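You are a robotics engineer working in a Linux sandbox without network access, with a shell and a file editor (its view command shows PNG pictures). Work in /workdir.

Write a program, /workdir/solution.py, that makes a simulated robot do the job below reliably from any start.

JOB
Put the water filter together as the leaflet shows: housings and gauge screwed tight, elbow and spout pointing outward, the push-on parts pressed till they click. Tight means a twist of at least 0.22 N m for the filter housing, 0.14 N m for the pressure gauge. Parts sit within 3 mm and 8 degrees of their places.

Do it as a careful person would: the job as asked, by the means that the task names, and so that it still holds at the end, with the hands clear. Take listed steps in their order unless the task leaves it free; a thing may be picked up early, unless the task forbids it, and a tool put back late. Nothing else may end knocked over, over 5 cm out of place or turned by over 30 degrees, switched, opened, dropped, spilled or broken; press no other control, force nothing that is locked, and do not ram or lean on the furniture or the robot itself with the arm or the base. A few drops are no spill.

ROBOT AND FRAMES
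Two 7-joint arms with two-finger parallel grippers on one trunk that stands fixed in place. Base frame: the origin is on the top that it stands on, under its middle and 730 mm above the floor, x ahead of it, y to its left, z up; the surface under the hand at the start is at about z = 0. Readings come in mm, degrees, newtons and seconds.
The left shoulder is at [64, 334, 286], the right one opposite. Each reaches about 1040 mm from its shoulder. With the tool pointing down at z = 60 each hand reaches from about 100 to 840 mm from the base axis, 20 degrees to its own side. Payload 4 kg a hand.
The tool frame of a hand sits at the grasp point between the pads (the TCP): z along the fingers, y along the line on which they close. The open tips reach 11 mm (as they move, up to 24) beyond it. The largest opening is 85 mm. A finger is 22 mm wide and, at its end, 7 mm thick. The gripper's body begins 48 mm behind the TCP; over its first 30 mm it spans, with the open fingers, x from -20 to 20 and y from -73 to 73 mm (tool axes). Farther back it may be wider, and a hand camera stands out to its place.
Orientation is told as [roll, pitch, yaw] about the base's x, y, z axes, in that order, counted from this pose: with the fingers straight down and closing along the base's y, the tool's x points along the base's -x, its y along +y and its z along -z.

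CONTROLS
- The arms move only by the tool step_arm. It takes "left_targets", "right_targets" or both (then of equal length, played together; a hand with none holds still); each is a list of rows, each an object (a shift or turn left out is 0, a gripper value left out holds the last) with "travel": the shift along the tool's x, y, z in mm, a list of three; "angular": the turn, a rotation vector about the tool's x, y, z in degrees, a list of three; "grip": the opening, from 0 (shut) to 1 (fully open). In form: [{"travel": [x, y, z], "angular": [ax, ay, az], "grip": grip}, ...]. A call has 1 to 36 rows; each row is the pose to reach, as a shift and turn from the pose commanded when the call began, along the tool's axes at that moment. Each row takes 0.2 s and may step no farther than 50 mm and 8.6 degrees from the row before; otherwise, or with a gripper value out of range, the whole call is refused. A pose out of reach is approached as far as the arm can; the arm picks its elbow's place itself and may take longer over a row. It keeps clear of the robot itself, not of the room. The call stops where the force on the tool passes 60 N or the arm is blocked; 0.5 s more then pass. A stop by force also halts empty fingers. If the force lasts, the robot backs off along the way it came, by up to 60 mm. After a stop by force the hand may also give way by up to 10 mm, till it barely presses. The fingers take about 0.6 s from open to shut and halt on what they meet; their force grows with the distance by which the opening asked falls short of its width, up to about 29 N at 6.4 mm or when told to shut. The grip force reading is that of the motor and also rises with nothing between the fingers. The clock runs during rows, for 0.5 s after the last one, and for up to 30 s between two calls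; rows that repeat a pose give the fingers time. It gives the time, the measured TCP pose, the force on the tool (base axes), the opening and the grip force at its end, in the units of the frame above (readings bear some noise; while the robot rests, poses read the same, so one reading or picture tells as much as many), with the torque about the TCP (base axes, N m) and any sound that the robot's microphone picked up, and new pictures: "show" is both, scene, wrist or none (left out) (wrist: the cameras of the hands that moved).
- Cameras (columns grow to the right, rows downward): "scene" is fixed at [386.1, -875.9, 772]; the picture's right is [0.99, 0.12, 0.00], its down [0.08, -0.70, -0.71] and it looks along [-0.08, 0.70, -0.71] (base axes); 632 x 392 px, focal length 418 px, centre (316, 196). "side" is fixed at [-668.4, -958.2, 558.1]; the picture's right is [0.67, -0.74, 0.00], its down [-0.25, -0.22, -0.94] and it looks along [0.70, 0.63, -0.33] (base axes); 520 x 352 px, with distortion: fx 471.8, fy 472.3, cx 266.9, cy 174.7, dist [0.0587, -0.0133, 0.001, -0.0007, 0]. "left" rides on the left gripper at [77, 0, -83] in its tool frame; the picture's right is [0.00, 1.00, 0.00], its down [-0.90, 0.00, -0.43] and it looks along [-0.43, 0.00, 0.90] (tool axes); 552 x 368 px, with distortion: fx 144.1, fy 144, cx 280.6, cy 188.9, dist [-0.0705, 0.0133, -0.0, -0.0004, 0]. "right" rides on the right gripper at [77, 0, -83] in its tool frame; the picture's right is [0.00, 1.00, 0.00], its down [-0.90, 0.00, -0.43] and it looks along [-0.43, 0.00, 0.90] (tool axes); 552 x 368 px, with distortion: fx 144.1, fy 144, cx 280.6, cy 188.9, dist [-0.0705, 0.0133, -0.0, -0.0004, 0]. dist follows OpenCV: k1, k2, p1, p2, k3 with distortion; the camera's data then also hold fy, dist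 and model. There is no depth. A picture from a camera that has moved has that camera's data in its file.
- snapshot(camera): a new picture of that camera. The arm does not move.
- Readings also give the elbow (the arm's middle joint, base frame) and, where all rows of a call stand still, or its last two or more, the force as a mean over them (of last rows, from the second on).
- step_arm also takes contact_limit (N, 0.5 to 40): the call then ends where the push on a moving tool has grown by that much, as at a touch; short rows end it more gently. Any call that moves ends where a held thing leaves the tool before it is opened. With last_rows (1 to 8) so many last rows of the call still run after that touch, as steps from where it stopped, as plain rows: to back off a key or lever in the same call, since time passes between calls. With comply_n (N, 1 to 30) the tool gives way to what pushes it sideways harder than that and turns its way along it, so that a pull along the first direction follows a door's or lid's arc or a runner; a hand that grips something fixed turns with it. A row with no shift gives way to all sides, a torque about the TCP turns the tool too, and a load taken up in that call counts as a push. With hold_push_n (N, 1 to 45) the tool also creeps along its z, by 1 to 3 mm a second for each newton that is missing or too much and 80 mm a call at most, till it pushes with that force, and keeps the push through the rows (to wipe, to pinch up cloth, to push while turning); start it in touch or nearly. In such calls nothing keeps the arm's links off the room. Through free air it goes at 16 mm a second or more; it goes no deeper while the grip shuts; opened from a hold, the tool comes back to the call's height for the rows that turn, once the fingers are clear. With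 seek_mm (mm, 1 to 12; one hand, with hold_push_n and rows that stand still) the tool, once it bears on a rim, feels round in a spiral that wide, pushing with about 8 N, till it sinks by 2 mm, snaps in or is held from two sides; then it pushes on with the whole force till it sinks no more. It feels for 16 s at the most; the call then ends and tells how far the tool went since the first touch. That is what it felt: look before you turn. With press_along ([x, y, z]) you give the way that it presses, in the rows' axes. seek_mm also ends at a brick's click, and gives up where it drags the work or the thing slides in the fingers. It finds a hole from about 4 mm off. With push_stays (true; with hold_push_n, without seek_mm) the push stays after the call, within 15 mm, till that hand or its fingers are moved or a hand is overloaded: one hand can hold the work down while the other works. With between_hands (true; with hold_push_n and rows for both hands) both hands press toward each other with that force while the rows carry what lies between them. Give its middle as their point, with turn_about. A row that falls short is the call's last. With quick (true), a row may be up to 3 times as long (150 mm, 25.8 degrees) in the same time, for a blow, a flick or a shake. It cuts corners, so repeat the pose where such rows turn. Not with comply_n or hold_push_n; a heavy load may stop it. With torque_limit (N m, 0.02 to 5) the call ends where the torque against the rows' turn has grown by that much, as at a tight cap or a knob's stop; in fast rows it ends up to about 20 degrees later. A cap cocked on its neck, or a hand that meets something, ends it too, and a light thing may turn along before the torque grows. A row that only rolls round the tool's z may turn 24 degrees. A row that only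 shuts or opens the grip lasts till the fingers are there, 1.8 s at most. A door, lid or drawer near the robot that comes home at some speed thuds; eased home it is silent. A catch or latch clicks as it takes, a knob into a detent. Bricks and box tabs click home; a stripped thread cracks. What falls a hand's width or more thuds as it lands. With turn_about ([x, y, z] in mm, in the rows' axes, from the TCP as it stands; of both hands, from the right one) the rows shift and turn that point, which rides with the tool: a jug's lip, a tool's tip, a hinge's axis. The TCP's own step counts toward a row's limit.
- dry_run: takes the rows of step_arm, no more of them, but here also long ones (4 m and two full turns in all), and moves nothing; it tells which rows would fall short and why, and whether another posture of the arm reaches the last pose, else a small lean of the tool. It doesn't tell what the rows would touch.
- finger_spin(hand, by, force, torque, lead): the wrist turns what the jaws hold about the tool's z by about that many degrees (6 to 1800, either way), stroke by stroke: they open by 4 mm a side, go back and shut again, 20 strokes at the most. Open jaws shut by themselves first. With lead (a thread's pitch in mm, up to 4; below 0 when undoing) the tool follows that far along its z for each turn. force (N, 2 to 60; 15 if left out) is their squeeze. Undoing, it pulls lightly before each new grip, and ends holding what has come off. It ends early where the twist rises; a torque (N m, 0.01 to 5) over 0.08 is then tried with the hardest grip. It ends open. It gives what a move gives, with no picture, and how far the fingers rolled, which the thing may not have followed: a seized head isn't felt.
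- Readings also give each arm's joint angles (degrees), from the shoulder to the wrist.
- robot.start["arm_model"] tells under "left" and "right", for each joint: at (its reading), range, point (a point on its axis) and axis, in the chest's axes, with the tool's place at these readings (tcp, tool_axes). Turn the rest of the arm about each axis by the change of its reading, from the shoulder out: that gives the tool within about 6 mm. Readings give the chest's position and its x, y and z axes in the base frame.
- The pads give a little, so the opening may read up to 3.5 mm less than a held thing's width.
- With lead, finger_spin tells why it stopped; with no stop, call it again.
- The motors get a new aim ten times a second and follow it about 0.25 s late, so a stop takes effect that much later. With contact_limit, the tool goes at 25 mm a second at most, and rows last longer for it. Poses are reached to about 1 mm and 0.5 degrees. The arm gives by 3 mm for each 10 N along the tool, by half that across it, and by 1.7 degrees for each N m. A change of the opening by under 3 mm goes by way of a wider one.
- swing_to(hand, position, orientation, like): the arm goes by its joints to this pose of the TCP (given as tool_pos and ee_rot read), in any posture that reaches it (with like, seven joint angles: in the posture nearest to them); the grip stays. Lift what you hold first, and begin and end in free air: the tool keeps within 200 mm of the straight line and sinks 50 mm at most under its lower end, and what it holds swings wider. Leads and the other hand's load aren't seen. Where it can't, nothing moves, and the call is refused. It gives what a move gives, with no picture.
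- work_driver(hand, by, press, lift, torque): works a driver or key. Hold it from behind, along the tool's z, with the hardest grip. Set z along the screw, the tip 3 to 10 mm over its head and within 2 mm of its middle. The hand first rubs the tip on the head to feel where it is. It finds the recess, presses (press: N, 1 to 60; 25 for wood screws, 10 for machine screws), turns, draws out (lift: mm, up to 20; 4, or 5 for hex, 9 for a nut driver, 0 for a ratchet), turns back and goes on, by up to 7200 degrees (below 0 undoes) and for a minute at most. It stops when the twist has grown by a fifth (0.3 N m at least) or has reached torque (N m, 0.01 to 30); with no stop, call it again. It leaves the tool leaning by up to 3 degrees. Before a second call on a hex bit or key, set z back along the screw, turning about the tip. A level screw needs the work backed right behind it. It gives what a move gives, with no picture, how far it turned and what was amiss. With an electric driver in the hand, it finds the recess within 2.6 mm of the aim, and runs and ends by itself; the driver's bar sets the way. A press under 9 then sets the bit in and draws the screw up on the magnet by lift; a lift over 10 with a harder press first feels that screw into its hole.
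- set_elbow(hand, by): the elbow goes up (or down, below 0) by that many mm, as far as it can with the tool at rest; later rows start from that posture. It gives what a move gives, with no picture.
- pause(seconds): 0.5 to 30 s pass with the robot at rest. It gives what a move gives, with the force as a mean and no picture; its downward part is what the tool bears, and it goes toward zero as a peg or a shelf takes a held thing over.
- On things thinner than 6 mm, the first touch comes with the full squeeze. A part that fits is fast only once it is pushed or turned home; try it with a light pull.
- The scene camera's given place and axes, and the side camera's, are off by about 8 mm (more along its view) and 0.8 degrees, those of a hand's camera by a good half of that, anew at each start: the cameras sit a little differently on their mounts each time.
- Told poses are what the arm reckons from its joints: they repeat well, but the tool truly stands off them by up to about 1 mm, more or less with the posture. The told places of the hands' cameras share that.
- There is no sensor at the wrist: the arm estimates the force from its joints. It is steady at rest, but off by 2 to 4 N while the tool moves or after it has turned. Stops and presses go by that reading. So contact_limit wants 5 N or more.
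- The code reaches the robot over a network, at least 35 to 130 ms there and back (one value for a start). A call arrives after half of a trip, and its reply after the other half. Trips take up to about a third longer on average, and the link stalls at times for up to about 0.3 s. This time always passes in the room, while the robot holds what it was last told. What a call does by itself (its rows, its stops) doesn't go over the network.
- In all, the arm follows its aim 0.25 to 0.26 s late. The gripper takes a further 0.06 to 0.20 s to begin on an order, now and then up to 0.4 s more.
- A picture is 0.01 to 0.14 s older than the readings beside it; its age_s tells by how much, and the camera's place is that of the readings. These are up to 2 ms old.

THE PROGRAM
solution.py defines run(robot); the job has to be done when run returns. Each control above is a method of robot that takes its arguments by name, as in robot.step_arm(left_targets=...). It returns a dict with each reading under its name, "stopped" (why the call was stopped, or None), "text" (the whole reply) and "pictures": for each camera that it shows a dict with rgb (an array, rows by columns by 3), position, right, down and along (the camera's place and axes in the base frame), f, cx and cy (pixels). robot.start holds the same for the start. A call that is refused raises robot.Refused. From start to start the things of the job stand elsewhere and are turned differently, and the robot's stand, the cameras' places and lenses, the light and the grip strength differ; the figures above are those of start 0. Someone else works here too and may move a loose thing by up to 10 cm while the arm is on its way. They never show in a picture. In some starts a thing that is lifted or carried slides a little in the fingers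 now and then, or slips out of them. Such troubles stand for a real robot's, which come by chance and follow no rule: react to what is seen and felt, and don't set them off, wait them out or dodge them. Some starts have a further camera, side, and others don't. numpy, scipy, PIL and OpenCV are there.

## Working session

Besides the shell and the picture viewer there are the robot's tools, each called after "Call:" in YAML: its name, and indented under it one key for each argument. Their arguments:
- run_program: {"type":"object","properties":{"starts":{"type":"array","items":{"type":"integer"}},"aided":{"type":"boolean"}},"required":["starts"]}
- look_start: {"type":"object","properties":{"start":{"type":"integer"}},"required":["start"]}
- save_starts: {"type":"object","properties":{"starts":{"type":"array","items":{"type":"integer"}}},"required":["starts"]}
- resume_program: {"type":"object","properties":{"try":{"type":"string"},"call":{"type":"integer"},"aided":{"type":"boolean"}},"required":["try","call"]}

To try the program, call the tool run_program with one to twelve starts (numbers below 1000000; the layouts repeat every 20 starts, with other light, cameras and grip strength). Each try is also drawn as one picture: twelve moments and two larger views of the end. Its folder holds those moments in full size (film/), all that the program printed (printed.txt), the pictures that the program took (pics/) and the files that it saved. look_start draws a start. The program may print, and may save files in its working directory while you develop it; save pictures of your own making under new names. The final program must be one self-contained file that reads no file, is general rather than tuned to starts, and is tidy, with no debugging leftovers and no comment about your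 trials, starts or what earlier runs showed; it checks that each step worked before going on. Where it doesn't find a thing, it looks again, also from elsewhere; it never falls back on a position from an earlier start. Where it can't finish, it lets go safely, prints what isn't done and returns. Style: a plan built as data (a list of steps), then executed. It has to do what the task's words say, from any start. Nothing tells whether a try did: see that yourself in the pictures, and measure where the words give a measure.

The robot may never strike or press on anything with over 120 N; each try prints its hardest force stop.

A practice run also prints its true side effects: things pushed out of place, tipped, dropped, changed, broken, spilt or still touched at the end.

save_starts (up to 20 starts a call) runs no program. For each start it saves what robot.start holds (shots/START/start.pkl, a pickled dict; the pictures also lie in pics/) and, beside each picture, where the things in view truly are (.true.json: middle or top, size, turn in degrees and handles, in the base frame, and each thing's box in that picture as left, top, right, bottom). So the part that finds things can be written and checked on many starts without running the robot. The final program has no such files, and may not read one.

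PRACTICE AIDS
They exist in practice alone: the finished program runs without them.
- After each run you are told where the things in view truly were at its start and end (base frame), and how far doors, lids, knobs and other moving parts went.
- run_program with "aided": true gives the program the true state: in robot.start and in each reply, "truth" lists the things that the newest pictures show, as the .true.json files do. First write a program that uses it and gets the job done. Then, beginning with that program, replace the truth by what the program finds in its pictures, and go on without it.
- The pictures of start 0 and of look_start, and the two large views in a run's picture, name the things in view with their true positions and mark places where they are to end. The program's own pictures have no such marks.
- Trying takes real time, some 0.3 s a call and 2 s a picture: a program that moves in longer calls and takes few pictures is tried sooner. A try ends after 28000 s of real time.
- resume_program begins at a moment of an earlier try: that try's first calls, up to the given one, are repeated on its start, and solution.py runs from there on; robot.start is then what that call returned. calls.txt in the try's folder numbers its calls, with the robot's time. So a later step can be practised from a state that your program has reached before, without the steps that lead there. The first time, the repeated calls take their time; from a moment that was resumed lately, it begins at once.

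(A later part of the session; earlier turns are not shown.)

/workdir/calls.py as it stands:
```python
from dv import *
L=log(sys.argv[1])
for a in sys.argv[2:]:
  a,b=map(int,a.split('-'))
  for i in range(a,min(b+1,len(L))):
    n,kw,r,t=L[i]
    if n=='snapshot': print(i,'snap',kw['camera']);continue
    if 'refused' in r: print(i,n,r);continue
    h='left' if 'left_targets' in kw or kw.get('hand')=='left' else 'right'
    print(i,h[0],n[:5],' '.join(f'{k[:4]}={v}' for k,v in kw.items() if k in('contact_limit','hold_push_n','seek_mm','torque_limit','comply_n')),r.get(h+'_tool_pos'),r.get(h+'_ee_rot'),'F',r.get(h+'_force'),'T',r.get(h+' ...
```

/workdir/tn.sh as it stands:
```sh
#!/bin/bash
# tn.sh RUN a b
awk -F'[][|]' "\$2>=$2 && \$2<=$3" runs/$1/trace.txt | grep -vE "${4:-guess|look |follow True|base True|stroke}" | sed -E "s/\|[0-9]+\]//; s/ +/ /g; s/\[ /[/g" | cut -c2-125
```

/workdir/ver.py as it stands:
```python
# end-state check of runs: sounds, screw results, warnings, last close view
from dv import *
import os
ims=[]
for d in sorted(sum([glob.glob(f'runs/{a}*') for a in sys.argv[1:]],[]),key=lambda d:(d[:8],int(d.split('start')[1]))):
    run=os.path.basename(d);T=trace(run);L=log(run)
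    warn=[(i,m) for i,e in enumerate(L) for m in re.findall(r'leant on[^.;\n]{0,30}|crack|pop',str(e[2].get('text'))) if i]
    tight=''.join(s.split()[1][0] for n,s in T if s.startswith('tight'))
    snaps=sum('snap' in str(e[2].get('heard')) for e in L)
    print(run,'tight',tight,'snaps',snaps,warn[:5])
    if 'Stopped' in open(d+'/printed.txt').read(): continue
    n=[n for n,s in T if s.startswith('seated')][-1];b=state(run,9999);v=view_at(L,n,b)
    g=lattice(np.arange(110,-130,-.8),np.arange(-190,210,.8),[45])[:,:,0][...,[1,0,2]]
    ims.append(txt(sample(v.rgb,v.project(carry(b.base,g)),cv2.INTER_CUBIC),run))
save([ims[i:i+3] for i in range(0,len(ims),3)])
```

Call:
run_program:
  starts: [120,121,122,123,124,125,126,127,128,129,130,131]

```text
start 120: the program ran to its end; ended at 1580 s after 993 calls; force stops 0; side effects: none; picture: runs/037_start120/film.png
truly, at the start (base frame, mm): filter base middle [283.0, -129.0, 28.0], turned -90.0 degrees; sealing ring middle [210.0, 235.0, 19.0], turned 89.0 degrees; white cartridge middle [369.0, 322.0, 49.0], turned 127.0 degrees; centering cap middle [125.0, 163.0, 8.0], turned 114.0 degrees; sealing ring middle [209.0, 155.0, 19.0], turned 89.0 degrees; black cartridge middle [385.0, 141.0, 49.0], turned 9.0 degrees; centering cap middle [294.0, 266.0, 8.0], turned -4.0 degrees; sealing ring middle [208.0, 75.0, 19.0], turned 89.0 degrees; green cartridge middle [361.0, 72.0, 49.0], turned -62.0 degrees; centering cap middle [289.0, 63.0, 8.0], turned 12.0 degrees; inlet screen middle [434.0, -252.0, 12.0], turned 129.0 degrees; spout collar middle [351.0, -431.0, 4.0], turned 11.0 degrees; filter housing middle [507.0, -293.0, 62.0], turned -7.0 degrees; filter housing middle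 [554.0, -408.0, 62.0], turned 14.0 degrees; filter housing middle [128.0, -529.0, 62.0], turned -110.0 degrees; inlet elbow middle [183.0, -391.0, 20.0], turned -178.0 degrees
truly, at the end (base frame, mm): filter base middle [281.0, -129.0, 28.0], turned -91.0 degrees; sealing ring middle [310.0, -214.0, 28.0], turned 59.0 degrees; white cartridge middle [312.0, -44.0, 90.0], turned 65.0 degrees; centering cap middle [310.0, -213.0, 139.0], turned 6.0 degrees; sealing ring middle [311.0, -130.0, 28.0], turned 108.0 degrees; black cartridge middle [312.0, -129.0, 90.0], turned -12.0 degrees; centering cap middle [312.0, -44.0, 139.0], turned -136.0 degrees; sealing ring middle [312.0, -44.0, 28.0], turned 89.0 degrees; green cartridge middle [310.0, -214.0, 90.0], turned -73.0 degrees; centering cap middle [312.0, -129.0, 139.0], turned -67.0 degrees; inlet screen middle [237.0, -12.0, 38.0], turned 140.0 degrees; spout collar middle [234.0, -244.0, 30.0], turned 81.0 degrees; filter housing middle [311.0, -129.0, 92.0], turned 115.0 degrees; filter housing middle [312.0, -44.0, 92.0], turned -39.0 degrees; filter housing middle [310.0, -214.0, 92.0], turned 65.0 degrees; inlet elbow middle [237.0, -3.0, 46.0], turned -90.0 degrees
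real 3108

start 121: the program ran to its end; ended at 1527 s after 850 calls; force stops 0; side effects: none; picture: runs/037_start121/film.png
truly, at the start (base frame, mm): filter base middle [242.0, 65.0, 28.0], turned 86.0 degrees; sealing ring middle [212.0, 446.0, 19.0], turned 90.0 degrees; white cartridge middle [400.0, 404.0, 49.0], turned -11.0 degrees; centering cap middle [507.0, 169.0, 8.0], turned 5.0 degrees; sealing ring middle [212.0, 366.0, 19.0], turned 90.0 degrees; black cartridge middle [364.0, 489.0, 49.0], turned 155.0 degrees; centering cap middle [73.0, 444.0, 8.0], turned 49.0 degrees; sealing ring middle [212.0, 286.0, 19.0], turned 90.0 degrees; green cartridge middle [362.0, 276.0, 49.0], turned -179.0 degrees; centering cap middle [298.0, 363.0, 8.0], turned -40.0 degrees; inlet screen middle [173.0, -208.0, 12.0], turned -169.0 degrees; spout collar middle [64.0, -104.0, 4.0], turned 176.0 degrees; filter housing middle [473.0, 69.0, 62.0], turned 17.0 degrees; filter housing middle [426.0, -392.0, 62.0], turned -103.0 degrees; filter housing middle [313.0, -209.0, 62.0], turned 78.0 degrees; inlet elbow middle [388.0, -153.0, 20.0], turned -110.0 degrees
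truly, at the end (base frame, mm): filter base middle [240.0, 65.0, 28.0], turned 85.0 degrees; sealing ring middle [217.0, 153.0, 28.0], turned 127.0 degrees; white cartridge middle [204.0, -17.0, 90.0], turned -126.0 degrees; centering cap middle [204.0, -17.0, 139.0], turned 1.0 degrees; sealing ring middle [210.0, 67.0, 28.0], turned 7.0 degrees; black cartridge middle [211.0, 68.0, 90.0], turned 81.0 degrees; centering cap middle [217.0, 151.0, 139.0], turned -35.0 degrees; sealing ring middle [204.0, -18.0, 28.0], turned -13.0 degrees; green cartridge middle [217.0, 152.0, 90.0], turned 147.0 degrees; centering cap middle [211.0, 68.0, 139.0], turned -116.0 degrees; inlet screen middle [277.0, -55.0, 38.0], turned 86.0 degrees; spout collar middle [295.0, 176.0, 30.0], turned 111.0 degrees; filter housing middle [203.0, -17.0, 92.0], turned 116.0 degrees; filter housing middle [210.0, 67.0, 92.0], turned -11.0 degrees; filter housing middle [217.0, 152.0, 92.0], turned 171.0 degrees; inlet elbow middle [276.0, -64.0, 46.0], turned 86.0 degrees
real 2922

start 122: the program ran to its end; ended at 1483 s after 823 calls; force stops 0; side effects: none; picture: runs/037_start122/film.png
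truly, at the start (base frame, mm): filter base middle [254.0, 132.0, 28.0], turned -88.0 degrees; sealing ring middle [227.0, 548.0, 19.0], turned 87.0 degrees; white cartridge middle [401.0, 236.0, 49.0], turned 94.0 degrees; centering cap middle [130.0, 406.0, 8.0], turned 131.0 degrees; sealing ring middle [222.0, 469.0, 19.0], turned 87.0 degrees; black cartridge middle [374.0, 483.0, 49.0], turned -86.0 degrees; centering cap middle [427.0, 322.0, 8.0], turned -2.0 degrees; sealing ring middle [217.0, 389.0, 19.0], turned 87.0 degrees; green cartridge middle [370.0, 404.0, 49.0], turned -8.0 degrees; centering cap middle [87.0, 596.0, 8.0], turned -68.0 degrees; inlet screen middle [131.0, 186.0, 12.0], turned 4.0 degrees; spout collar middle [165.0, -298.0, 4.0], turned 58.0 degrees; filter housing middle [85.0, -87.0, 62.0], turned 83.0 degrees; filter housing middle [324.0, -60.0, 62.0], turned -104.0 degrees; filter housing middle [346.0, -204.0, 62.0], turned -56.0 degrees; inlet elbow middle [490.0, 106.0, 20.0], turned 0.0 degrees
truly, at the end (base frame, mm): filter base middle [254.0, 132.0, 28.0], turned -88.0 degrees; sealing ring middle [281.0, 217.0, 28.0], turned 18.0 degrees; white cartridge middle [281.0, 217.0, 90.0], turned 86.0 degrees; centering cap middle [287.0, 48.0, 139.0], turned 55.0 degrees; sealing ring middle [284.0, 134.0, 28.0], turned 8.0 degrees; black cartridge middle [285.0, 133.0, 90.0], turned -164.0 degrees; centering cap middle [285.0, 133.0, 139.0], turned 0.0 degrees; sealing ring middle [287.0, 48.0, 28.0], turned 28.0 degrees; green cartridge middle [287.0, 48.0, 90.0], turned -67.0 degrees; centering cap middle [281.0, 218.0, 139.0], turned -175.0 degrees; inlet screen middle [204.0, 247.0, 38.0], turned -114.0 degrees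; spout collar middle [212.0, 14.0, 30.0], turned -61.0 degrees; filter housing middle [284.0, 133.0, 92.0], turned 132.0 degrees; filter housing middle [287.0, 48.0, 92.0], turned -26.0 degrees; filter housing middle [282.0, 218.0, 92.0], turned 103.0 degrees; inlet elbow middle [204.0, 256.0, 46.0], turned -89.0 degrees
REF 513 swing_to it found no way there; nothing moved
real 2795

start 123: the program ran to its end; ended at 1823 s after 910 calls; force stops 0; side effects: none; picture: runs/037_start123/film.png
truly, at the start (base frame, mm): filter base middle [335.0, -209.0, 28.0], turned -7.0 degrees; sealing ring middle [148.0, 104.0, 19.0], turned 92.0 degrees; white cartridge middle [258.0, 61.0, 49.0], turned -17.0 degrees; centering cap middle [329.0, 104.0, 8.0], turned -115.0 degrees; sealing ring middle [151.0, 24.0, 19.0], turned 92.0 degrees; black cartridge middle [366.0, -9.0, 49.0], turned 26.0 degrees; centering cap middle [363.0, -78.0, 8.0], turned -167.0 degrees; sealing ring middle [155.0, -56.0, 19.0], turned 92.0 degrees; green cartridge middle [237.0, -58.0, 49.0], turned 165.0 degrees; centering cap middle [335.0, 182.0, 8.0], turned -60.0 degrees; inlet screen middle [133.0, -235.0, 12.0], turned 38.0 degrees; spout collar middle [164.0, -371.0, 4.0], turned 12.0 degrees; filter housing middle [403.0, -363.0, 62.0], turned 17.0 degrees; filter housing middle [74.0, -440.0, 62.0], turned -26.0 degrees; filter housing middle [315.0, -408.0, 62.0], turned -121.0 degrees; inlet elbow middle [180.0, -479.0, 20.0], turned 87.0 degrees
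truly, at the end (base frame, mm): filter base middle [331.0, -210.0, 28.0], turned -8.0 degrees; sealing ring middle [420.0, -192.0, 28.0], turned 115.0 degrees; white cartridge middle [252.0, -169.0, 90.0], turned -34.0 degrees; centering cap middle [252.0, -169.0, 139.0], turned -141.0 degrees; sealing ring middle [336.0, -181.0, 28.0], turned 75.0 degrees; black cartridge middle [336.0, -180.0, 90.0], turned 18.0 degrees; centering cap middle [336.0, -181.0, 139.0], turned 170.0 degrees; sealing ring middle [251.0, -169.0, 28.0], turned 94.0 degrees; green cartridge middle [420.0, -192.0, 90.0], turned -22.0 degrees; centering cap middle [420.0, -191.0, 139.0], turned -89.0 degrees; inlet screen middle [211.0, -240.0, 38.0], turned -100.0 degrees; spout collar middle [440.0, -272.0, 30.0], turned -33.0 degrees; filter housing middle [335.0, -180.0, 92.0], turned -20.0 degrees; filter housing middle [420.0, -192.0, 92.0], turned 92.0 degrees; filter housing middle [251.0, -169.0, 92.0], turned 48.0 degrees; inlet elbow middle [201.0, -239.0, 46.0], turned -4.0 degrees
  swing 181 : the held thing left the tool; the
real 3314

start 124: the program ran to its end; ended at 1345 s after 759 calls; force stops 0; side effects: none; picture: runs/037_start124/film.png
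truly, at the start (base frame, mm): filter base middle [532.0, -127.0, 28.0], turned 179.0 degrees; sealing ring middle [776.0, -474.0, 19.0], turned -43.0 degrees; white cartridge middle [538.0, -573.0, 49.0], turned -45.0 degrees; centering cap middle [381.0, -329.0, 8.0], turned -137.0 degrees; sealing ring middle [718.0, -419.0, 19.0], turned -43.0 degrees; black cartridge middle [484.0, -528.0, 49.0], turned 12.0 degrees; centering cap middle [600.0, -490.0, 8.0], turned -6.0 degrees; sealing ring middle [660.0, -364.0, 19.0], turned -43.0 degrees; green cartridge middle [468.0, -446.0, 49.0], turned 103.0 degrees; centering cap middle [809.0, -242.0, 8.0], turned 127.0 degrees; inlet screen middle [365.0, -267.0, 12.0], turned 154.0 degrees; spout collar middle [110.0, -7.0, 4.0], turned -106.0 degrees; filter housing middle [109.0, -209.0, 62.0], turned -96.0 degrees; filter housing middle [231.0, -332.0, 62.0], turned -80.0 degrees; filter housing middle [376.0, 46.0, 62.0], turned 110.0 degrees; inlet elbow middle [315.0, 126.0, 20.0], turned -40.0 degrees
truly, at the end (base frame, mm): filter base middle [532.0, -129.0, 28.0], turned 178.0 degrees; sealing ring middle [446.0, -157.0, 28.0], turned -25.0 degrees; white cartridge middle [616.0, -161.0, 90.0], turned 3.0 degrees; centering cap middle [532.0, -159.0, 139.0], turned -99.0 degrees; sealing ring middle [531.0, -159.0, 28.0], turned -14.0 degrees; black cartridge middle [532.0, -159.0, 90.0], turned 54.0 degrees; centering cap middle [616.0, -162.0, 139.0], turned 32.0 degrees; sealing ring middle [616.0, -162.0, 28.0], turned 9.0 degrees; green cartridge middle [447.0, -156.0, 90.0], turned 151.0 degrees; centering cap middle [447.0, -156.0, 139.0], turned 146.0 degrees; inlet screen middle [650.0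, -87.0, 38.0], turned 72.0 degrees; spout collar middle [417.0, -79.0, 30.0], turned 11.0 degrees; filter housing middle [446.0, -156.0, 92.0], turned -134.0 degrees; filter housing middle [531.0, -159.0, 92.0], turned -41.0 degrees; filter housing middle [616.0, -162.0, 92.0], turned -132.0 degrees; inlet elbow middle [659.0, -87.0, 46.0], turned 180.0 degrees
real 2636

start 125: the program ran to its end; ended at 1275 s after 616 calls; force stops 0; side effects: none; picture: runs/037_start125/film.png
truly, at the start (base frame, mm): filter base middle [255.0, 30.0, 28.0], turned -90.0 degrees; sealing ring middle [208.0, 444.0, 19.0], turned 88.0 degrees; white cartridge middle [96.0, 65.0, 49.0], turned 74.0 degrees; centering cap middle [16.0, 134.0, 8.0], turned -120.0 degrees; sealing ring middle [205.0, 364.0, 19.0], turned 88.0 degrees; black cartridge middle [353.0, 236.0, 49.0], turned 92.0 degrees; centering cap middle [444.0, 42.0, 8.0], turned 173.0 degrees; sealing ring middle [202.0, 284.0, 19.0], turned 88.0 degrees; green cartridge middle [447.0, -36.0, 49.0], turned -11.0 degrees; centering cap middle [316.0, 327.0, 8.0], turned 12.0 degrees; inlet screen middle [381.0, 153.0, 12.0], turned 8.0 degrees; spout collar middle [239.0, -175.0, 4.0], turned -156.0 degrees; filter housing middle [441.0, -114.0, 62.0], turned -10.0 degrees; filter housing middle [351.0, -308.0, 62.0], turned -85.0 degrees; filter housing middle [187.0, -296.0, 62.0], turned 105.0 degrees; inlet elbow middle [153.0, -156.0, 20.0], turned 143.0 degrees
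truly, at the end (base frame, mm): filter base middle [254.0, 32.0, 28.0], turned -89.0 degrees; sealing ring middle [283.0, 118.0, 28.0], turned 8.0 degrees; white cartridge middle [283.0, 118.0, 90.0], turned 55.0 degrees; centering cap middle [285.0, -52.0, 139.0], turned -165.0 degrees; sealing ring middle [284.0, -53.0, 28.0], turned 26.0 degrees; black cartridge middle [284.0, 33.0, 90.0], turned 93.0 degrees; centering cap middle [284.0, 33.0, 139.0], turned 164.0 degrees; sealing ring middle [284.0, 33.0, 28.0], turned -180.0 degrees; green cartridge middle [285.0, -52.0, 90.0], turned -20.0 degrees; centering cap middle [283.0, 117.0, 139.0], turned -28.0 degrees; inlet screen middle [207.0, 148.0, 38.0], turned -32.0 degrees; spout collar middle [209.0, -85.0, 30.0], turned 154.0 degrees; filter housing middle [283.0, 117.0, 92.0], turned 127.0 degrees; filter housing middle [284.0, 32.0, 92.0], turned 44.0 degrees; filter housing middle [285.0, -53.0, 92.0], turned -145.0 degrees; inlet elbow middle [153.0, -156.0, 20.0], turned 143.0 degrees
Stopped: the pressure gauge is not in the fingers. Not done: pressure gauge, month marker, valve knob, inlet elbow, spout
real 2428

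start 126: the program ran to its end; ended at 1554 s after 831 calls; force stops 0; side effects: none; picture: runs/037_start126/film.png
truly, at the start (base frame, mm): filter base middle [278.0, 245.0, 28.0], turned -90.0 degrees; sealing ring middle [217.0, 660.0, 19.0], turned 90.0 degrees; white cartridge middle [514.0, 363.0, 49.0], turned 36.0 degrees; centering cap middle [33.0, 693.0, 8.0], turned 99.0 degrees; sealing ring middle [217.0, 580.0, 19.0], turned 90.0 degrees; black cartridge middle [-19.0, 418.0, 49.0], turned -63.0 degrees; centering cap middle [57.0, 489.0, 8.0], turned -101.0 degrees; sealing ring middle [218.0, 500.0, 19.0], turned 90.0 degrees; green cartridge middle [434.0, 259.0, 49.0], turned -145.0 degrees; centering cap middle [297.0, 551.0, 8.0], turned 78.0 degrees; inlet screen middle [377.0, -18.0, 12.0], turned -124.0 degrees; spout collar middle [219.0, 27.0, 4.0], turned -84.0 degrees; filter housing middle [417.0, 347.0, 62.0], turned -62.0 degrees; filter housing middle [64.0, 193.0, 62.0], turned 1.0 degrees; filter housing middle [254.0, -38.0, 62.0], turned -89.0 degrees; inlet elbow middle [471.0, 141.0, 20.0], turned 98.0 degrees
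truly, at the end (base frame, mm): filter base middle [292.0, 204.0, 28.0], turned -95.0 degrees; sealing ring middle [322.0, 200.0, 28.0], turned 16.0 degrees; white cartridge middle [330.0, 285.0, 90.0], turned 20.0 degrees; centering cap middle [330.0, 286.0, 139.0], turned 3.0 degrees; sealing ring middle [330.0, 286.0, 28.0], turned -97.0 degrees; black cartridge middle [322.0, 201.0, 90.0], turned -159.0 degrees; centering cap middle [314.0, 116.0, 139.0], turned 130.0 degrees; sealing ring middle [314.0, 116.0, 28.0], turned 25.0 degrees; green cartridge middle [314.0, 116.0, 90.0], turned -151.0 degrees; centering cap middle [322.0, 201.0, 139.0], turned -66.0 degrees; inlet screen middle [258.0, 324.0, 38.0], turned -50.0 degrees; spout collar middle [235.0, 92.0, 30.0], turned -77.0 degrees; filter housing middle [322.0, 201.0, 92.0], turned -106.0 degrees; filter housing middle [314.0, 116.0, 92.0], turned 38.0 degrees; filter housing middle [330.0, 286.0, 92.0], turned 82.0 degrees; inlet elbow middle [258.0, 333.0, 46.0], turned -95.0 degrees
real 3134

start 127: the program ran to its end; ended at 1606 s after 866 calls; force stops 0; side effects: none; picture: runs/037_start127/film.png
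truly, at the start (base frame, mm): filter base middle [188.0, -82.0, 28.0], turned -85.0 degrees; sealing ring middle [163.0, 307.0, 19.0], turned 89.0 degrees; white cartridge middle [324.0, 14.0, 49.0], turned -34.0 degrees; centering cap middle [320.0, 416.0, 8.0], turned -166.0 degrees; sealing ring middle [162.0, 227.0, 19.0], turned 89.0 degrees; black cartridge middle [52.0, 204.0, 49.0], turned -121.0 degrees; centering cap middle [294.0, 251.0, 8.0], turned -78.0 degrees; sealing ring middle [161.0, 147.0, 19.0], turned 89.0 degrees; green cartridge middle [386.0, 138.0, 49.0], turned -53.0 degrees; centering cap middle [303.0, 324.0, 8.0], turned -52.0 degrees; inlet screen middle [414.0, -299.0, 12.0], turned -105.0 degrees; spout collar middle [-25.0, -242.0, 4.0], turned 34.0 degrees; filter housing middle [447.0, -48.0, 62.0], turned 140.0 degrees; filter housing middle [467.0, -261.0, 62.0], turned 88.0 degrees; filter housing middle [410.0, -494.0, 62.0], turned 46.0 degrees; inlet elbow middle [26.0, -115.0, 20.0], turned -129.0 degrees
truly, at the end (base frame, mm): filter base middle [207.0, -83.0, 28.0], turned -86.0 degrees; sealing ring middle [242.0, -166.0, 28.0], turned 155.0 degrees; white cartridge middle [231.0, 4.0, 90.0], turned -51.0 degrees; centering cap middle [231.0, 4.0, 139.0], turned 106.0 degrees; sealing ring middle [236.0, -80.0, 28.0], turned 114.0 degrees; black cartridge middle [237.0, -81.0, 90.0], turned 52.0 degrees; centering cap middle [242.0, -164.0, 139.0], turned -96.0 degrees; sealing ring middle [231.0, 4.0, 28.0], turned 93.0 degrees; green cartridge middle [242.0, -165.0, 90.0], turned -159.0 degrees; centering cap middle [237.0, -81.0, 139.0], turned -70.0 degrees; inlet screen middle [154.0, 31.0, 38.0], turned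 -91.0 degrees; spout collar middle [168.0, -201.0, 30.0], turned -114.0 degrees; filter housing middle [236.0, -81.0, 92.0], turned 100.0 degrees; filter housing middle [231.0, 4.0, 92.0], turned -123.0 degrees; filter housing middle [242.0, -165.0, 92.0], turned -152.0 degrees; inlet elbow middle [153.0, 40.0, 46.0], turned -86.0 degrees
REF 503 swing_to it found no way there; nothing moved
real 2997

start 128: the program ran to its end; ended at 1670 s after 850 calls; force stops 0; side effects: none; picture: runs/037_start128/film.png
truly, at the start (base frame, mm): filter base middle [269.0, 72.0, 28.0], turned -93.0 degrees; sealing ring middle [259.0, 466.0, 19.0], turned 96.0 degrees; white cartridge middle [428.0, 112.0, 49.0], turned -81.0 degrees; centering cap middle [422.0, 451.0, 8.0], turned 67.0 degrees; sealing ring middle [267.0, 386.0, 19.0], turned 96.0 degrees; black cartridge middle [18.0, 244.0, 49.0], turned -1.0 degrees; centering cap middle [525.0, 104.0, 8.0], turned 114.0 degrees; sealing ring middle [276.0, 307.0, 19.0], turned 96.0 degrees; green cartridge middle [422.0, 319.0, 49.0], turned -72.0 degrees; centering cap middle [108.0, 412.0, 8.0], turned 176.0 degrees; inlet screen middle [378.0, -143.0, 12.0], turned -24.0 degrees; spout collar middle [144.0, 6.0, 4.0], turned -171.0 degrees; filter housing middle [275.0, -145.0, 62.0], turned -58.0 degrees; filter housing middle [283.0, -421.0, 62.0], turned 52.0 degrees; filter housing middle [98.0, -228.0, 62.0], turned -28.0 degrees; inlet elbow middle [386.0, 42.0, 20.0], turned -93.0 degrees
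truly, at the end (base frame, mm): filter base middle [269.0, 73.0, 28.0], turned -92.0 degrees; sealing ring middle [302.0, 157.0, 28.0], turned 13.0 degrees; white cartridge middle [303.0, 156.0, 90.0], turned -83.0 degrees; centering cap middle [299.0, 72.0, 139.0], turned -25.0 degrees; sealing ring middle [296.0, -13.0, 28.0], turned 32.0 degrees; black cartridge middle [299.0, 71.0, 90.0], turned -173.0 degrees; centering cap middle [303.0, 156.0, 139.0], turned 141.0 degrees; sealing ring middle [298.0, 72.0, 28.0], turned 174.0 degrees; green cartridge middle [296.0, -13.0, 90.0], turned -74.0 degrees; centering cap middle [295.0, -14.0, 139.0], turned 58.0 degrees; inlet screen middle [228.0, 190.0, 38.0], turned -37.0 degrees; spout collar middle [218.0, -41.0, 30.0], turned 97.0 degrees; filter housing middle [303.0, 156.0, 92.0], turned 104.0 degrees; filter housing middle [299.0, 71.0, 92.0], turned -162.0 degrees; filter housing middle [296.0, -13.0, 92.0], turned -141.0 degrees; inlet elbow middle [229.0, 200.0, 46.0], turned -92.0 degrees
real 3200

start 129: the program ran to its end; ended at 1809 s after 1235 calls; force stops 0; side effects: none; picture: runs/037_start129/film.png
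truly, at the start (base frame, mm): filter base middle [231.0, 170.0, 28.0], turned -96.0 degrees; sealing ring middle [212.0, 546.0, 19.0], turned 90.0 degrees; white cartridge middle [416.0, 417.0, 49.0], turned 112.0 degrees; centering cap middle [368.0, 151.0, 8.0], turned -21.0 degrees; sealing ring middle [212.0, 466.0, 19.0], turned 90.0 degrees; black cartridge middle [296.0, 477.0, 49.0], turned -111.0 degrees; centering cap middle [394.0, 348.0, 8.0], turned -44.0 degrees; sealing ring middle [212.0, 386.0, 19.0], turned 90.0 degrees; green cartridge middle [380.0, 232.0, 49.0], turned 114.0 degrees; centering cap middle [133.0, 441.0, 8.0], turned 19.0 degrees; inlet screen middle [459.0, 272.0, 12.0], turned -80.0 degrees; spout collar middle [390.0, -148.0, 4.0], turned -133.0 degrees; filter housing middle [74.0, -153.0, 62.0], turned -152.0 degrees; filter housing middle [326.0, -52.0, 62.0], turned 122.0 degrees; filter housing middle [281.0, -308.0, 62.0], turned 67.0 degrees; inlet elbow middle [437.0, -39.0, 20.0], turned 174.0 degrees
truly, at the end (base frame, mm): filter base middle [245.0, 158.0, 28.0], turned -99.0 degrees; sealing ring middle [288.0, 237.0, 28.0], turned 0.0 degrees; white cartridge middle [288.0, 237.0, 90.0], turned 34.0 degrees; centering cap middle [287.0, 238.0, 139.0], turned -8.0 degrees; sealing ring middle [275.0, 153.0, 28.0], turned -9.0 degrees; black cartridge middle [275.0, 153.0, 90.0], turned 170.0 degrees; centering cap middle [274.0, 154.0, 139.0], turned -80.0 degrees; sealing ring middle [262.0, 69.0, 28.0], turned 42.0 degrees; green cartridge middle [262.0, 70.0, 90.0], turned 85.0 degrees; centering cap middle [262.0, 70.0, 139.0], turned -91.0 degrees; spout collar middle [182.0, 51.0, 30.0], turned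 -122.0 degrees; filter housing middle [262.0, 69.0, 92.0], turned -129.0 degrees; filter housing middle [287.0, 237.0, 92.0], turned -78.0 degrees; filter housing middle [274.0, 153.0, 92.0], turned 178.0 degrees; inlet elbow middle [218.0, 288.0, 46.0], turned -98.0 degrees; pressure gauge middle [208.0, 224.0, 43.0], turned 86.0 degrees
REF 492 swing_to it found no way there; nothing moved
real 3676

start 130: the program ran to its end; ended at 2274 s after 1106 calls; force stops 0; side effects: none; picture: runs/037_start130/film.png
truly, at the start (base frame, mm): filter base middle [255.0, -120.0, 28.0], turned -90.0 degrees; sealing ring middle [196.0, 233.0, 19.0], turned 93.0 degrees; white cartridge middle [323.0, 61.0, 49.0], turned 99.0 degrees; centering cap middle [400.0, -132.0, 8.0], turned -65.0 degrees; sealing ring middle [200.0, 153.0, 19.0], turned 93.0 degrees; black cartridge middle [312.0, 311.0, 49.0], turned 64.0 degrees; centering cap middle [327.0, 146.0, 8.0], turned -162.0 degrees; sealing ring middle [203.0, 73.0, 19.0], turned 93.0 degrees; green cartridge middle [428.0, 88.0, 49.0], turned -177.0 degrees; centering cap middle [98.0, 27.0, 8.0], turned -31.0 degrees; inlet screen middle [338.0, -440.0, 12.0], turned -180.0 degrees; spout collar middle [139.0, -193.0, 4.0], turned -164.0 degrees; filter housing middle [303.0, -338.0, 62.0], turned -55.0 degrees; filter housing middle [502.0, -547.0, 62.0], turned -59.0 degrees; filter housing middle [27.0, -503.0, 62.0], turned -35.0 degrees; inlet elbow middle [154.0, -418.0, 20.0], turned 80.0 degrees
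truly, at the end (base frame, mm): filter base middle [255.0, -120.0, 28.0], turned -90.0 degrees; sealing ring middle [286.0, -205.0, 28.0], turned 65.0 degrees; white cartridge middle [285.0, -35.0, 90.0], turned 90.0 degrees; centering cap middle [285.0, -35.0, 139.0], turned -45.0 degrees; sealing ring middle [285.0, -34.0, 28.0], turned 93.0 degrees; black cartridge middle [285.0, -120.0, 90.0], turned 0.0 degrees; centering cap middle [285.0, -120.0, 139.0], turned -175.0 degrees; sealing ring middle [285.0, -121.0, 28.0], turned 102.0 degrees; green cartridge middle [285.0, -205.0, 90.0], turned 143.0 degrees; centering cap middle [285.0, -205.0, 139.0], turned -52.0 degrees; inlet screen middle [209.0, -4.0, 38.0], turned -139.0 degrees; spout collar middle [210.0, -236.0, 30.0], turned -113.0 degrees; filter housing middle [285.0, -35.0, 92.0], turned 89.0 degrees; filter housing middle [285.0, -120.0, 92.0], turned 115.0 degrees; filter housing middle [286.0, -205.0, 92.0], turned -145.0 degrees; inlet elbow middle [209.0, 5.0, 46.0], turned -90.0 degrees
  swing 387 : the held thing left the tool; the
  swing 448  the held thing left the tool; the 
  swing 815 : the held thing left the tool; the
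  swing 981 : the held thing left the tool; the
real 4235

start 131: the program ran to its end; ended at 1615 s after 911 calls; force stops 0; side effects: none; picture: runs/037_start131/film.png
truly, at the start (base frame, mm): filter base middle [255.0, 148.0, 28.0], turned -88.0 degrees; sealing ring middle [200.0, 532.0, 19.0], turned 91.0 degrees; white cartridge middle [311.0, 354.0, 49.0], turned -124.0 degrees; centering cap middle [114.0, 131.0, 8.0], turned 161.0 degrees; sealing ring middle [201.0, 452.0, 19.0], turned 91.0 degrees; black cartridge middle [441.0, 454.0, 49.0], turned -72.0 degrees; centering cap middle [421.0, 607.0, 8.0], turned -93.0 degrees; sealing ring middle [202.0, 372.0, 19.0], turned 91.0 degrees; green cartridge middle [399.0, 241.0, 49.0], turned 119.0 degrees; centering cap middle [427.0, 354.0, 8.0], turned 89.0 degrees; inlet screen middle [88.0, 71.0, 12.0], turned -83.0 degrees; spout collar middle [126.0, -156.0, 4.0], turned -143.0 degrees; filter housing middle [334.0, -62.0, 62.0], turned -93.0 degrees; filter housing middle [400.0, 135.0, 62.0], turned -110.0 degrees; filter housing middle [135.0, -52.0, 62.0], turned 83.0 degrees; inlet elbow middle [32.0, -167.0, 20.0], turned -7.0 degrees
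truly, at the end (base frame, mm): filter base middle [255.0, 148.0, 28.0], turned -88.0 degrees; sealing ring middle [282.0, 234.0, 28.0], turned 11.0 degrees; white cartridge middle [282.0, 234.0, 90.0], turned -152.0 degrees; centering cap middle [288.0, 65.0, 139.0], turned 153.0 degrees; sealing ring middle [285.0, 149.0, 28.0], turned 1.0 degrees; black cartridge middle [285.0, 150.0, 90.0], turned 171.0 degrees; centering cap middle [282.0, 235.0, 139.0], turned 178.0 degrees; sealing ring middle [288.0, 65.0, 28.0], turned 35.0 degrees; green cartridge middle [288.0, 65.0, 90.0], turned 110.0 degrees; centering cap middle [285.0, 150.0, 139.0], turned 82.0 degrees; inlet screen middle [205.0, 262.0, 38.0], turned -140.0 degrees; spout collar middle [213.0, 31.0, 30.0], turned 80.0 degrees; filter housing middle [285.0, 150.0, 92.0], turned -8.0 degrees; filter housing middle [282.0, 234.0, 92.0], turned 21.0 degrees; filter housing middle [288.0, 65.0, 92.0], turned 124.0 degrees; inlet elbow middle [205.0, 272.0, 46.0], turned -88.0 degrees
real 2921
```

```bash
cd /workdir; python3 ver.py 037; grep -c TROUBLE runs/037*/trace.txt | tr '\n' ' '; ./tn.sh 037_start125 570 2000 "guess|look |base True" | tail -32; python3 calls.py 037_start125 596-616 | cut -c1-150
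```

```text
037_start120 tight TTTT snaps 8 [(731, 'pop'), (753, 'pop'), (778, 'pop')]
037_start121 tight TTTT snaps 5 []
037_start122 tight TTTT snaps 7 [(732, 'pop'), (739, 'pop')]
037_start123 tight TTTT snaps 5 []
037_start124 tight TTTT snaps 5 []
037_start125 tight TTT snaps 1 []
037_start126 tight TTTT snaps 5 []
037_start127 tight TTTT snaps 5 []
037_start128 tight TTTT snaps 6 [(743, 'pop')]
037_start129 tight TTTT snaps 14 [(817, 'pop'), (839, 'pop'), (859, 'pop'), (880, 'pop'), (901, 'pop')]
037_start130 tight TTTT snaps 7 [(910, 'pop'), (933, 'pop')]
037_start131 tight TTTT snaps 5 []
runs/037_start120/trace.txt:1 runs/037_start121/trace.txt:0 runs/037_start122/trace.txt:0 runs/037_start123/trace.txt:1 runs/037_start124/trace.txt:1 runs/037_start125/trace.txt:2 runs/037_start126/trace.txt:0 runs/037_start127/trace.txt:0 runs/037_start128/trace.txt:0 runs/037_start129/trace.txt:1 runs/037_start130/trace.txt:4 runs/037_start131/trace.txt:1 573 load [-0.3 -0.3 0. 0. -0. -0. ] sup 0.85 0.85
575 load [0.1 -0.2 -0. 0. -0. -0. ] sup 0.85 0.85
578 press 7 [206.6 147.5 26. ] -> [206.6 147.6 26. ] 
578 on [206.6 147.6 26. ] []
579 press 3 [206.6 147.6 26. ] -> [206.5 147.5 26. ] 
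582 seated [-0.2 0.5 -2.6 0. 0. 0. ] sup 0.77 0.41 []
583 STEP 15 pressure gauge real 2334
583 CHOOSE 15 pressure gauge (2, -160, 14, 0) ('left', 'lean', -8, 'tw', 0, 'yaw', -100) via None
591 follow True [0.4 -0.2 0. 0. ] sup 0.86 like 1.00
593 follow True [-0.2 1.7 0. 0. ] sup 0.63 like 1.00
596 follow True [0.2 0.3 0. 0. ] sup 0.76 like 0.99
600 load [-2.1 -0.1 -5. 0. 0. -0. ] sup 0.61 0.91
602 load [-0.3 -0.2 0. 0. 0. 0. ] sup 0.89 0.89
605 press 7 [206.1 91.2 35. ] -> [206.1 91.2 35. ] 
605 on [206.1 91.2 35. ] []
606 stroke 60 60 False F [-0.8, -0.5, 9.8] T 0.06 
611 TROUBLE the pressure gauge is not in the fingers
612 TROUBLE the pressure gauge is not in the fingers
596 snap left
597 l step_  [2.5, -156.6, 39.9] [-0.1, 8.1, 79.9] F [-1.9, 0.3, -0.4] T -0.06 w 35.7  
598 l step_  [2.5, -157.3, 217.5] [-0.1, 8.1, 79.9] F [0.2, -0.4, -4.0] T -0.11 w 35.7  
599 l swing  [206.2, 91.0, 218.0] [-0.3, 8.1, -149.5] F [-2.1, -2.0, -2.3] T -0.16 w 35.7  
600 snap left
601 l step_  [207.6, 91.3, 99.6] [0.3, 8.2, -149.4] F [-0.8, -0.7, -2.8] T -0.1 w 35.7  
602 snap left
603 l step_  [206.8, 91.7, 88.9] [-0.2, 8.1, -150.0] F [-0.2, -0.8, -1.7] T -0.12 w 35.7  
604 l step_ cont=6 [206.6, 91.6, 79.9] [-0.2, 8.1, -150.0] F [-0.7, 0.8, 0.1] T 0.05 w 35.7  row 4 (left hand): the force on the tool changed by as mu
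605 l step_ hold=7 [206.6, 91.6, 79.9] [-0.2, 8.1, -150.0] F [-1.2, 1.8, 5.5] T 0.04 w 35.7  
606 l step_ torq=0.3 [206.8, 89.2, 80.0] [0.0, 7.8, 150.3] F [-0.8, -0.5, 9.8] T 0.06 w 35.7  
607 l step_  [206.8, 89.5, 80.0] [-0.2, 7.7, 150.3] F [0.8, 0.2, 1.0] T 0.11 w 45.2  
608 l step_  [206.3, 91.9, 77.3] [0.0, 8.0, -150.2] F [0.6, -1.1, -0.1] T -0.04 w 45.2  
609 l step_  [207.2, 90.9, 79.5] [-0.5, 7.9, -149.8] F [0.3, -0.5, -0.9] T -0.05 w 45.2  
610 l step_  [207.2, 90.8, 79.4] [-0.5, 7.9, -149.8] F [0.2, -0.4, -0.7] T -0.03 w 0.0  
611 l step_  [206.9, 91.5, 82.1] [-0.6, 7.9, -149.8] F [-0.3, 0.0, -1.4] T -0.07 w 85.3  
612 l step_  [206.9, 91.6, 82.0] [-0.6, 7.9, -149.8] F [-0.2, 0.0, -1.3] T -0.07 w 44.1  
613 l step_  [206.1, 90.6, 197.1] [-0.4, 7.9, -149.9] F [0.8, -0.6, -1.4] T -0.11 w 44.1  
614 l swing  [293.2, 214.4, 306.7] [0.1, 0.0, -141.7] F [0.9, -1.1, -1.3] T -0.14 w 44.1  
615 l swing  [312.1, 394.0, 400.5] [0.2, 0.1, -133.4] F [1.6, -0.9, 0.6] T 0.08 w 44.1  
616 l swing  [203.1, 535.1, 479.7] [-0.1, 0.2, -125.0] F [1.9, -1.4, 0.4] T -0.03 w 44.1  
```

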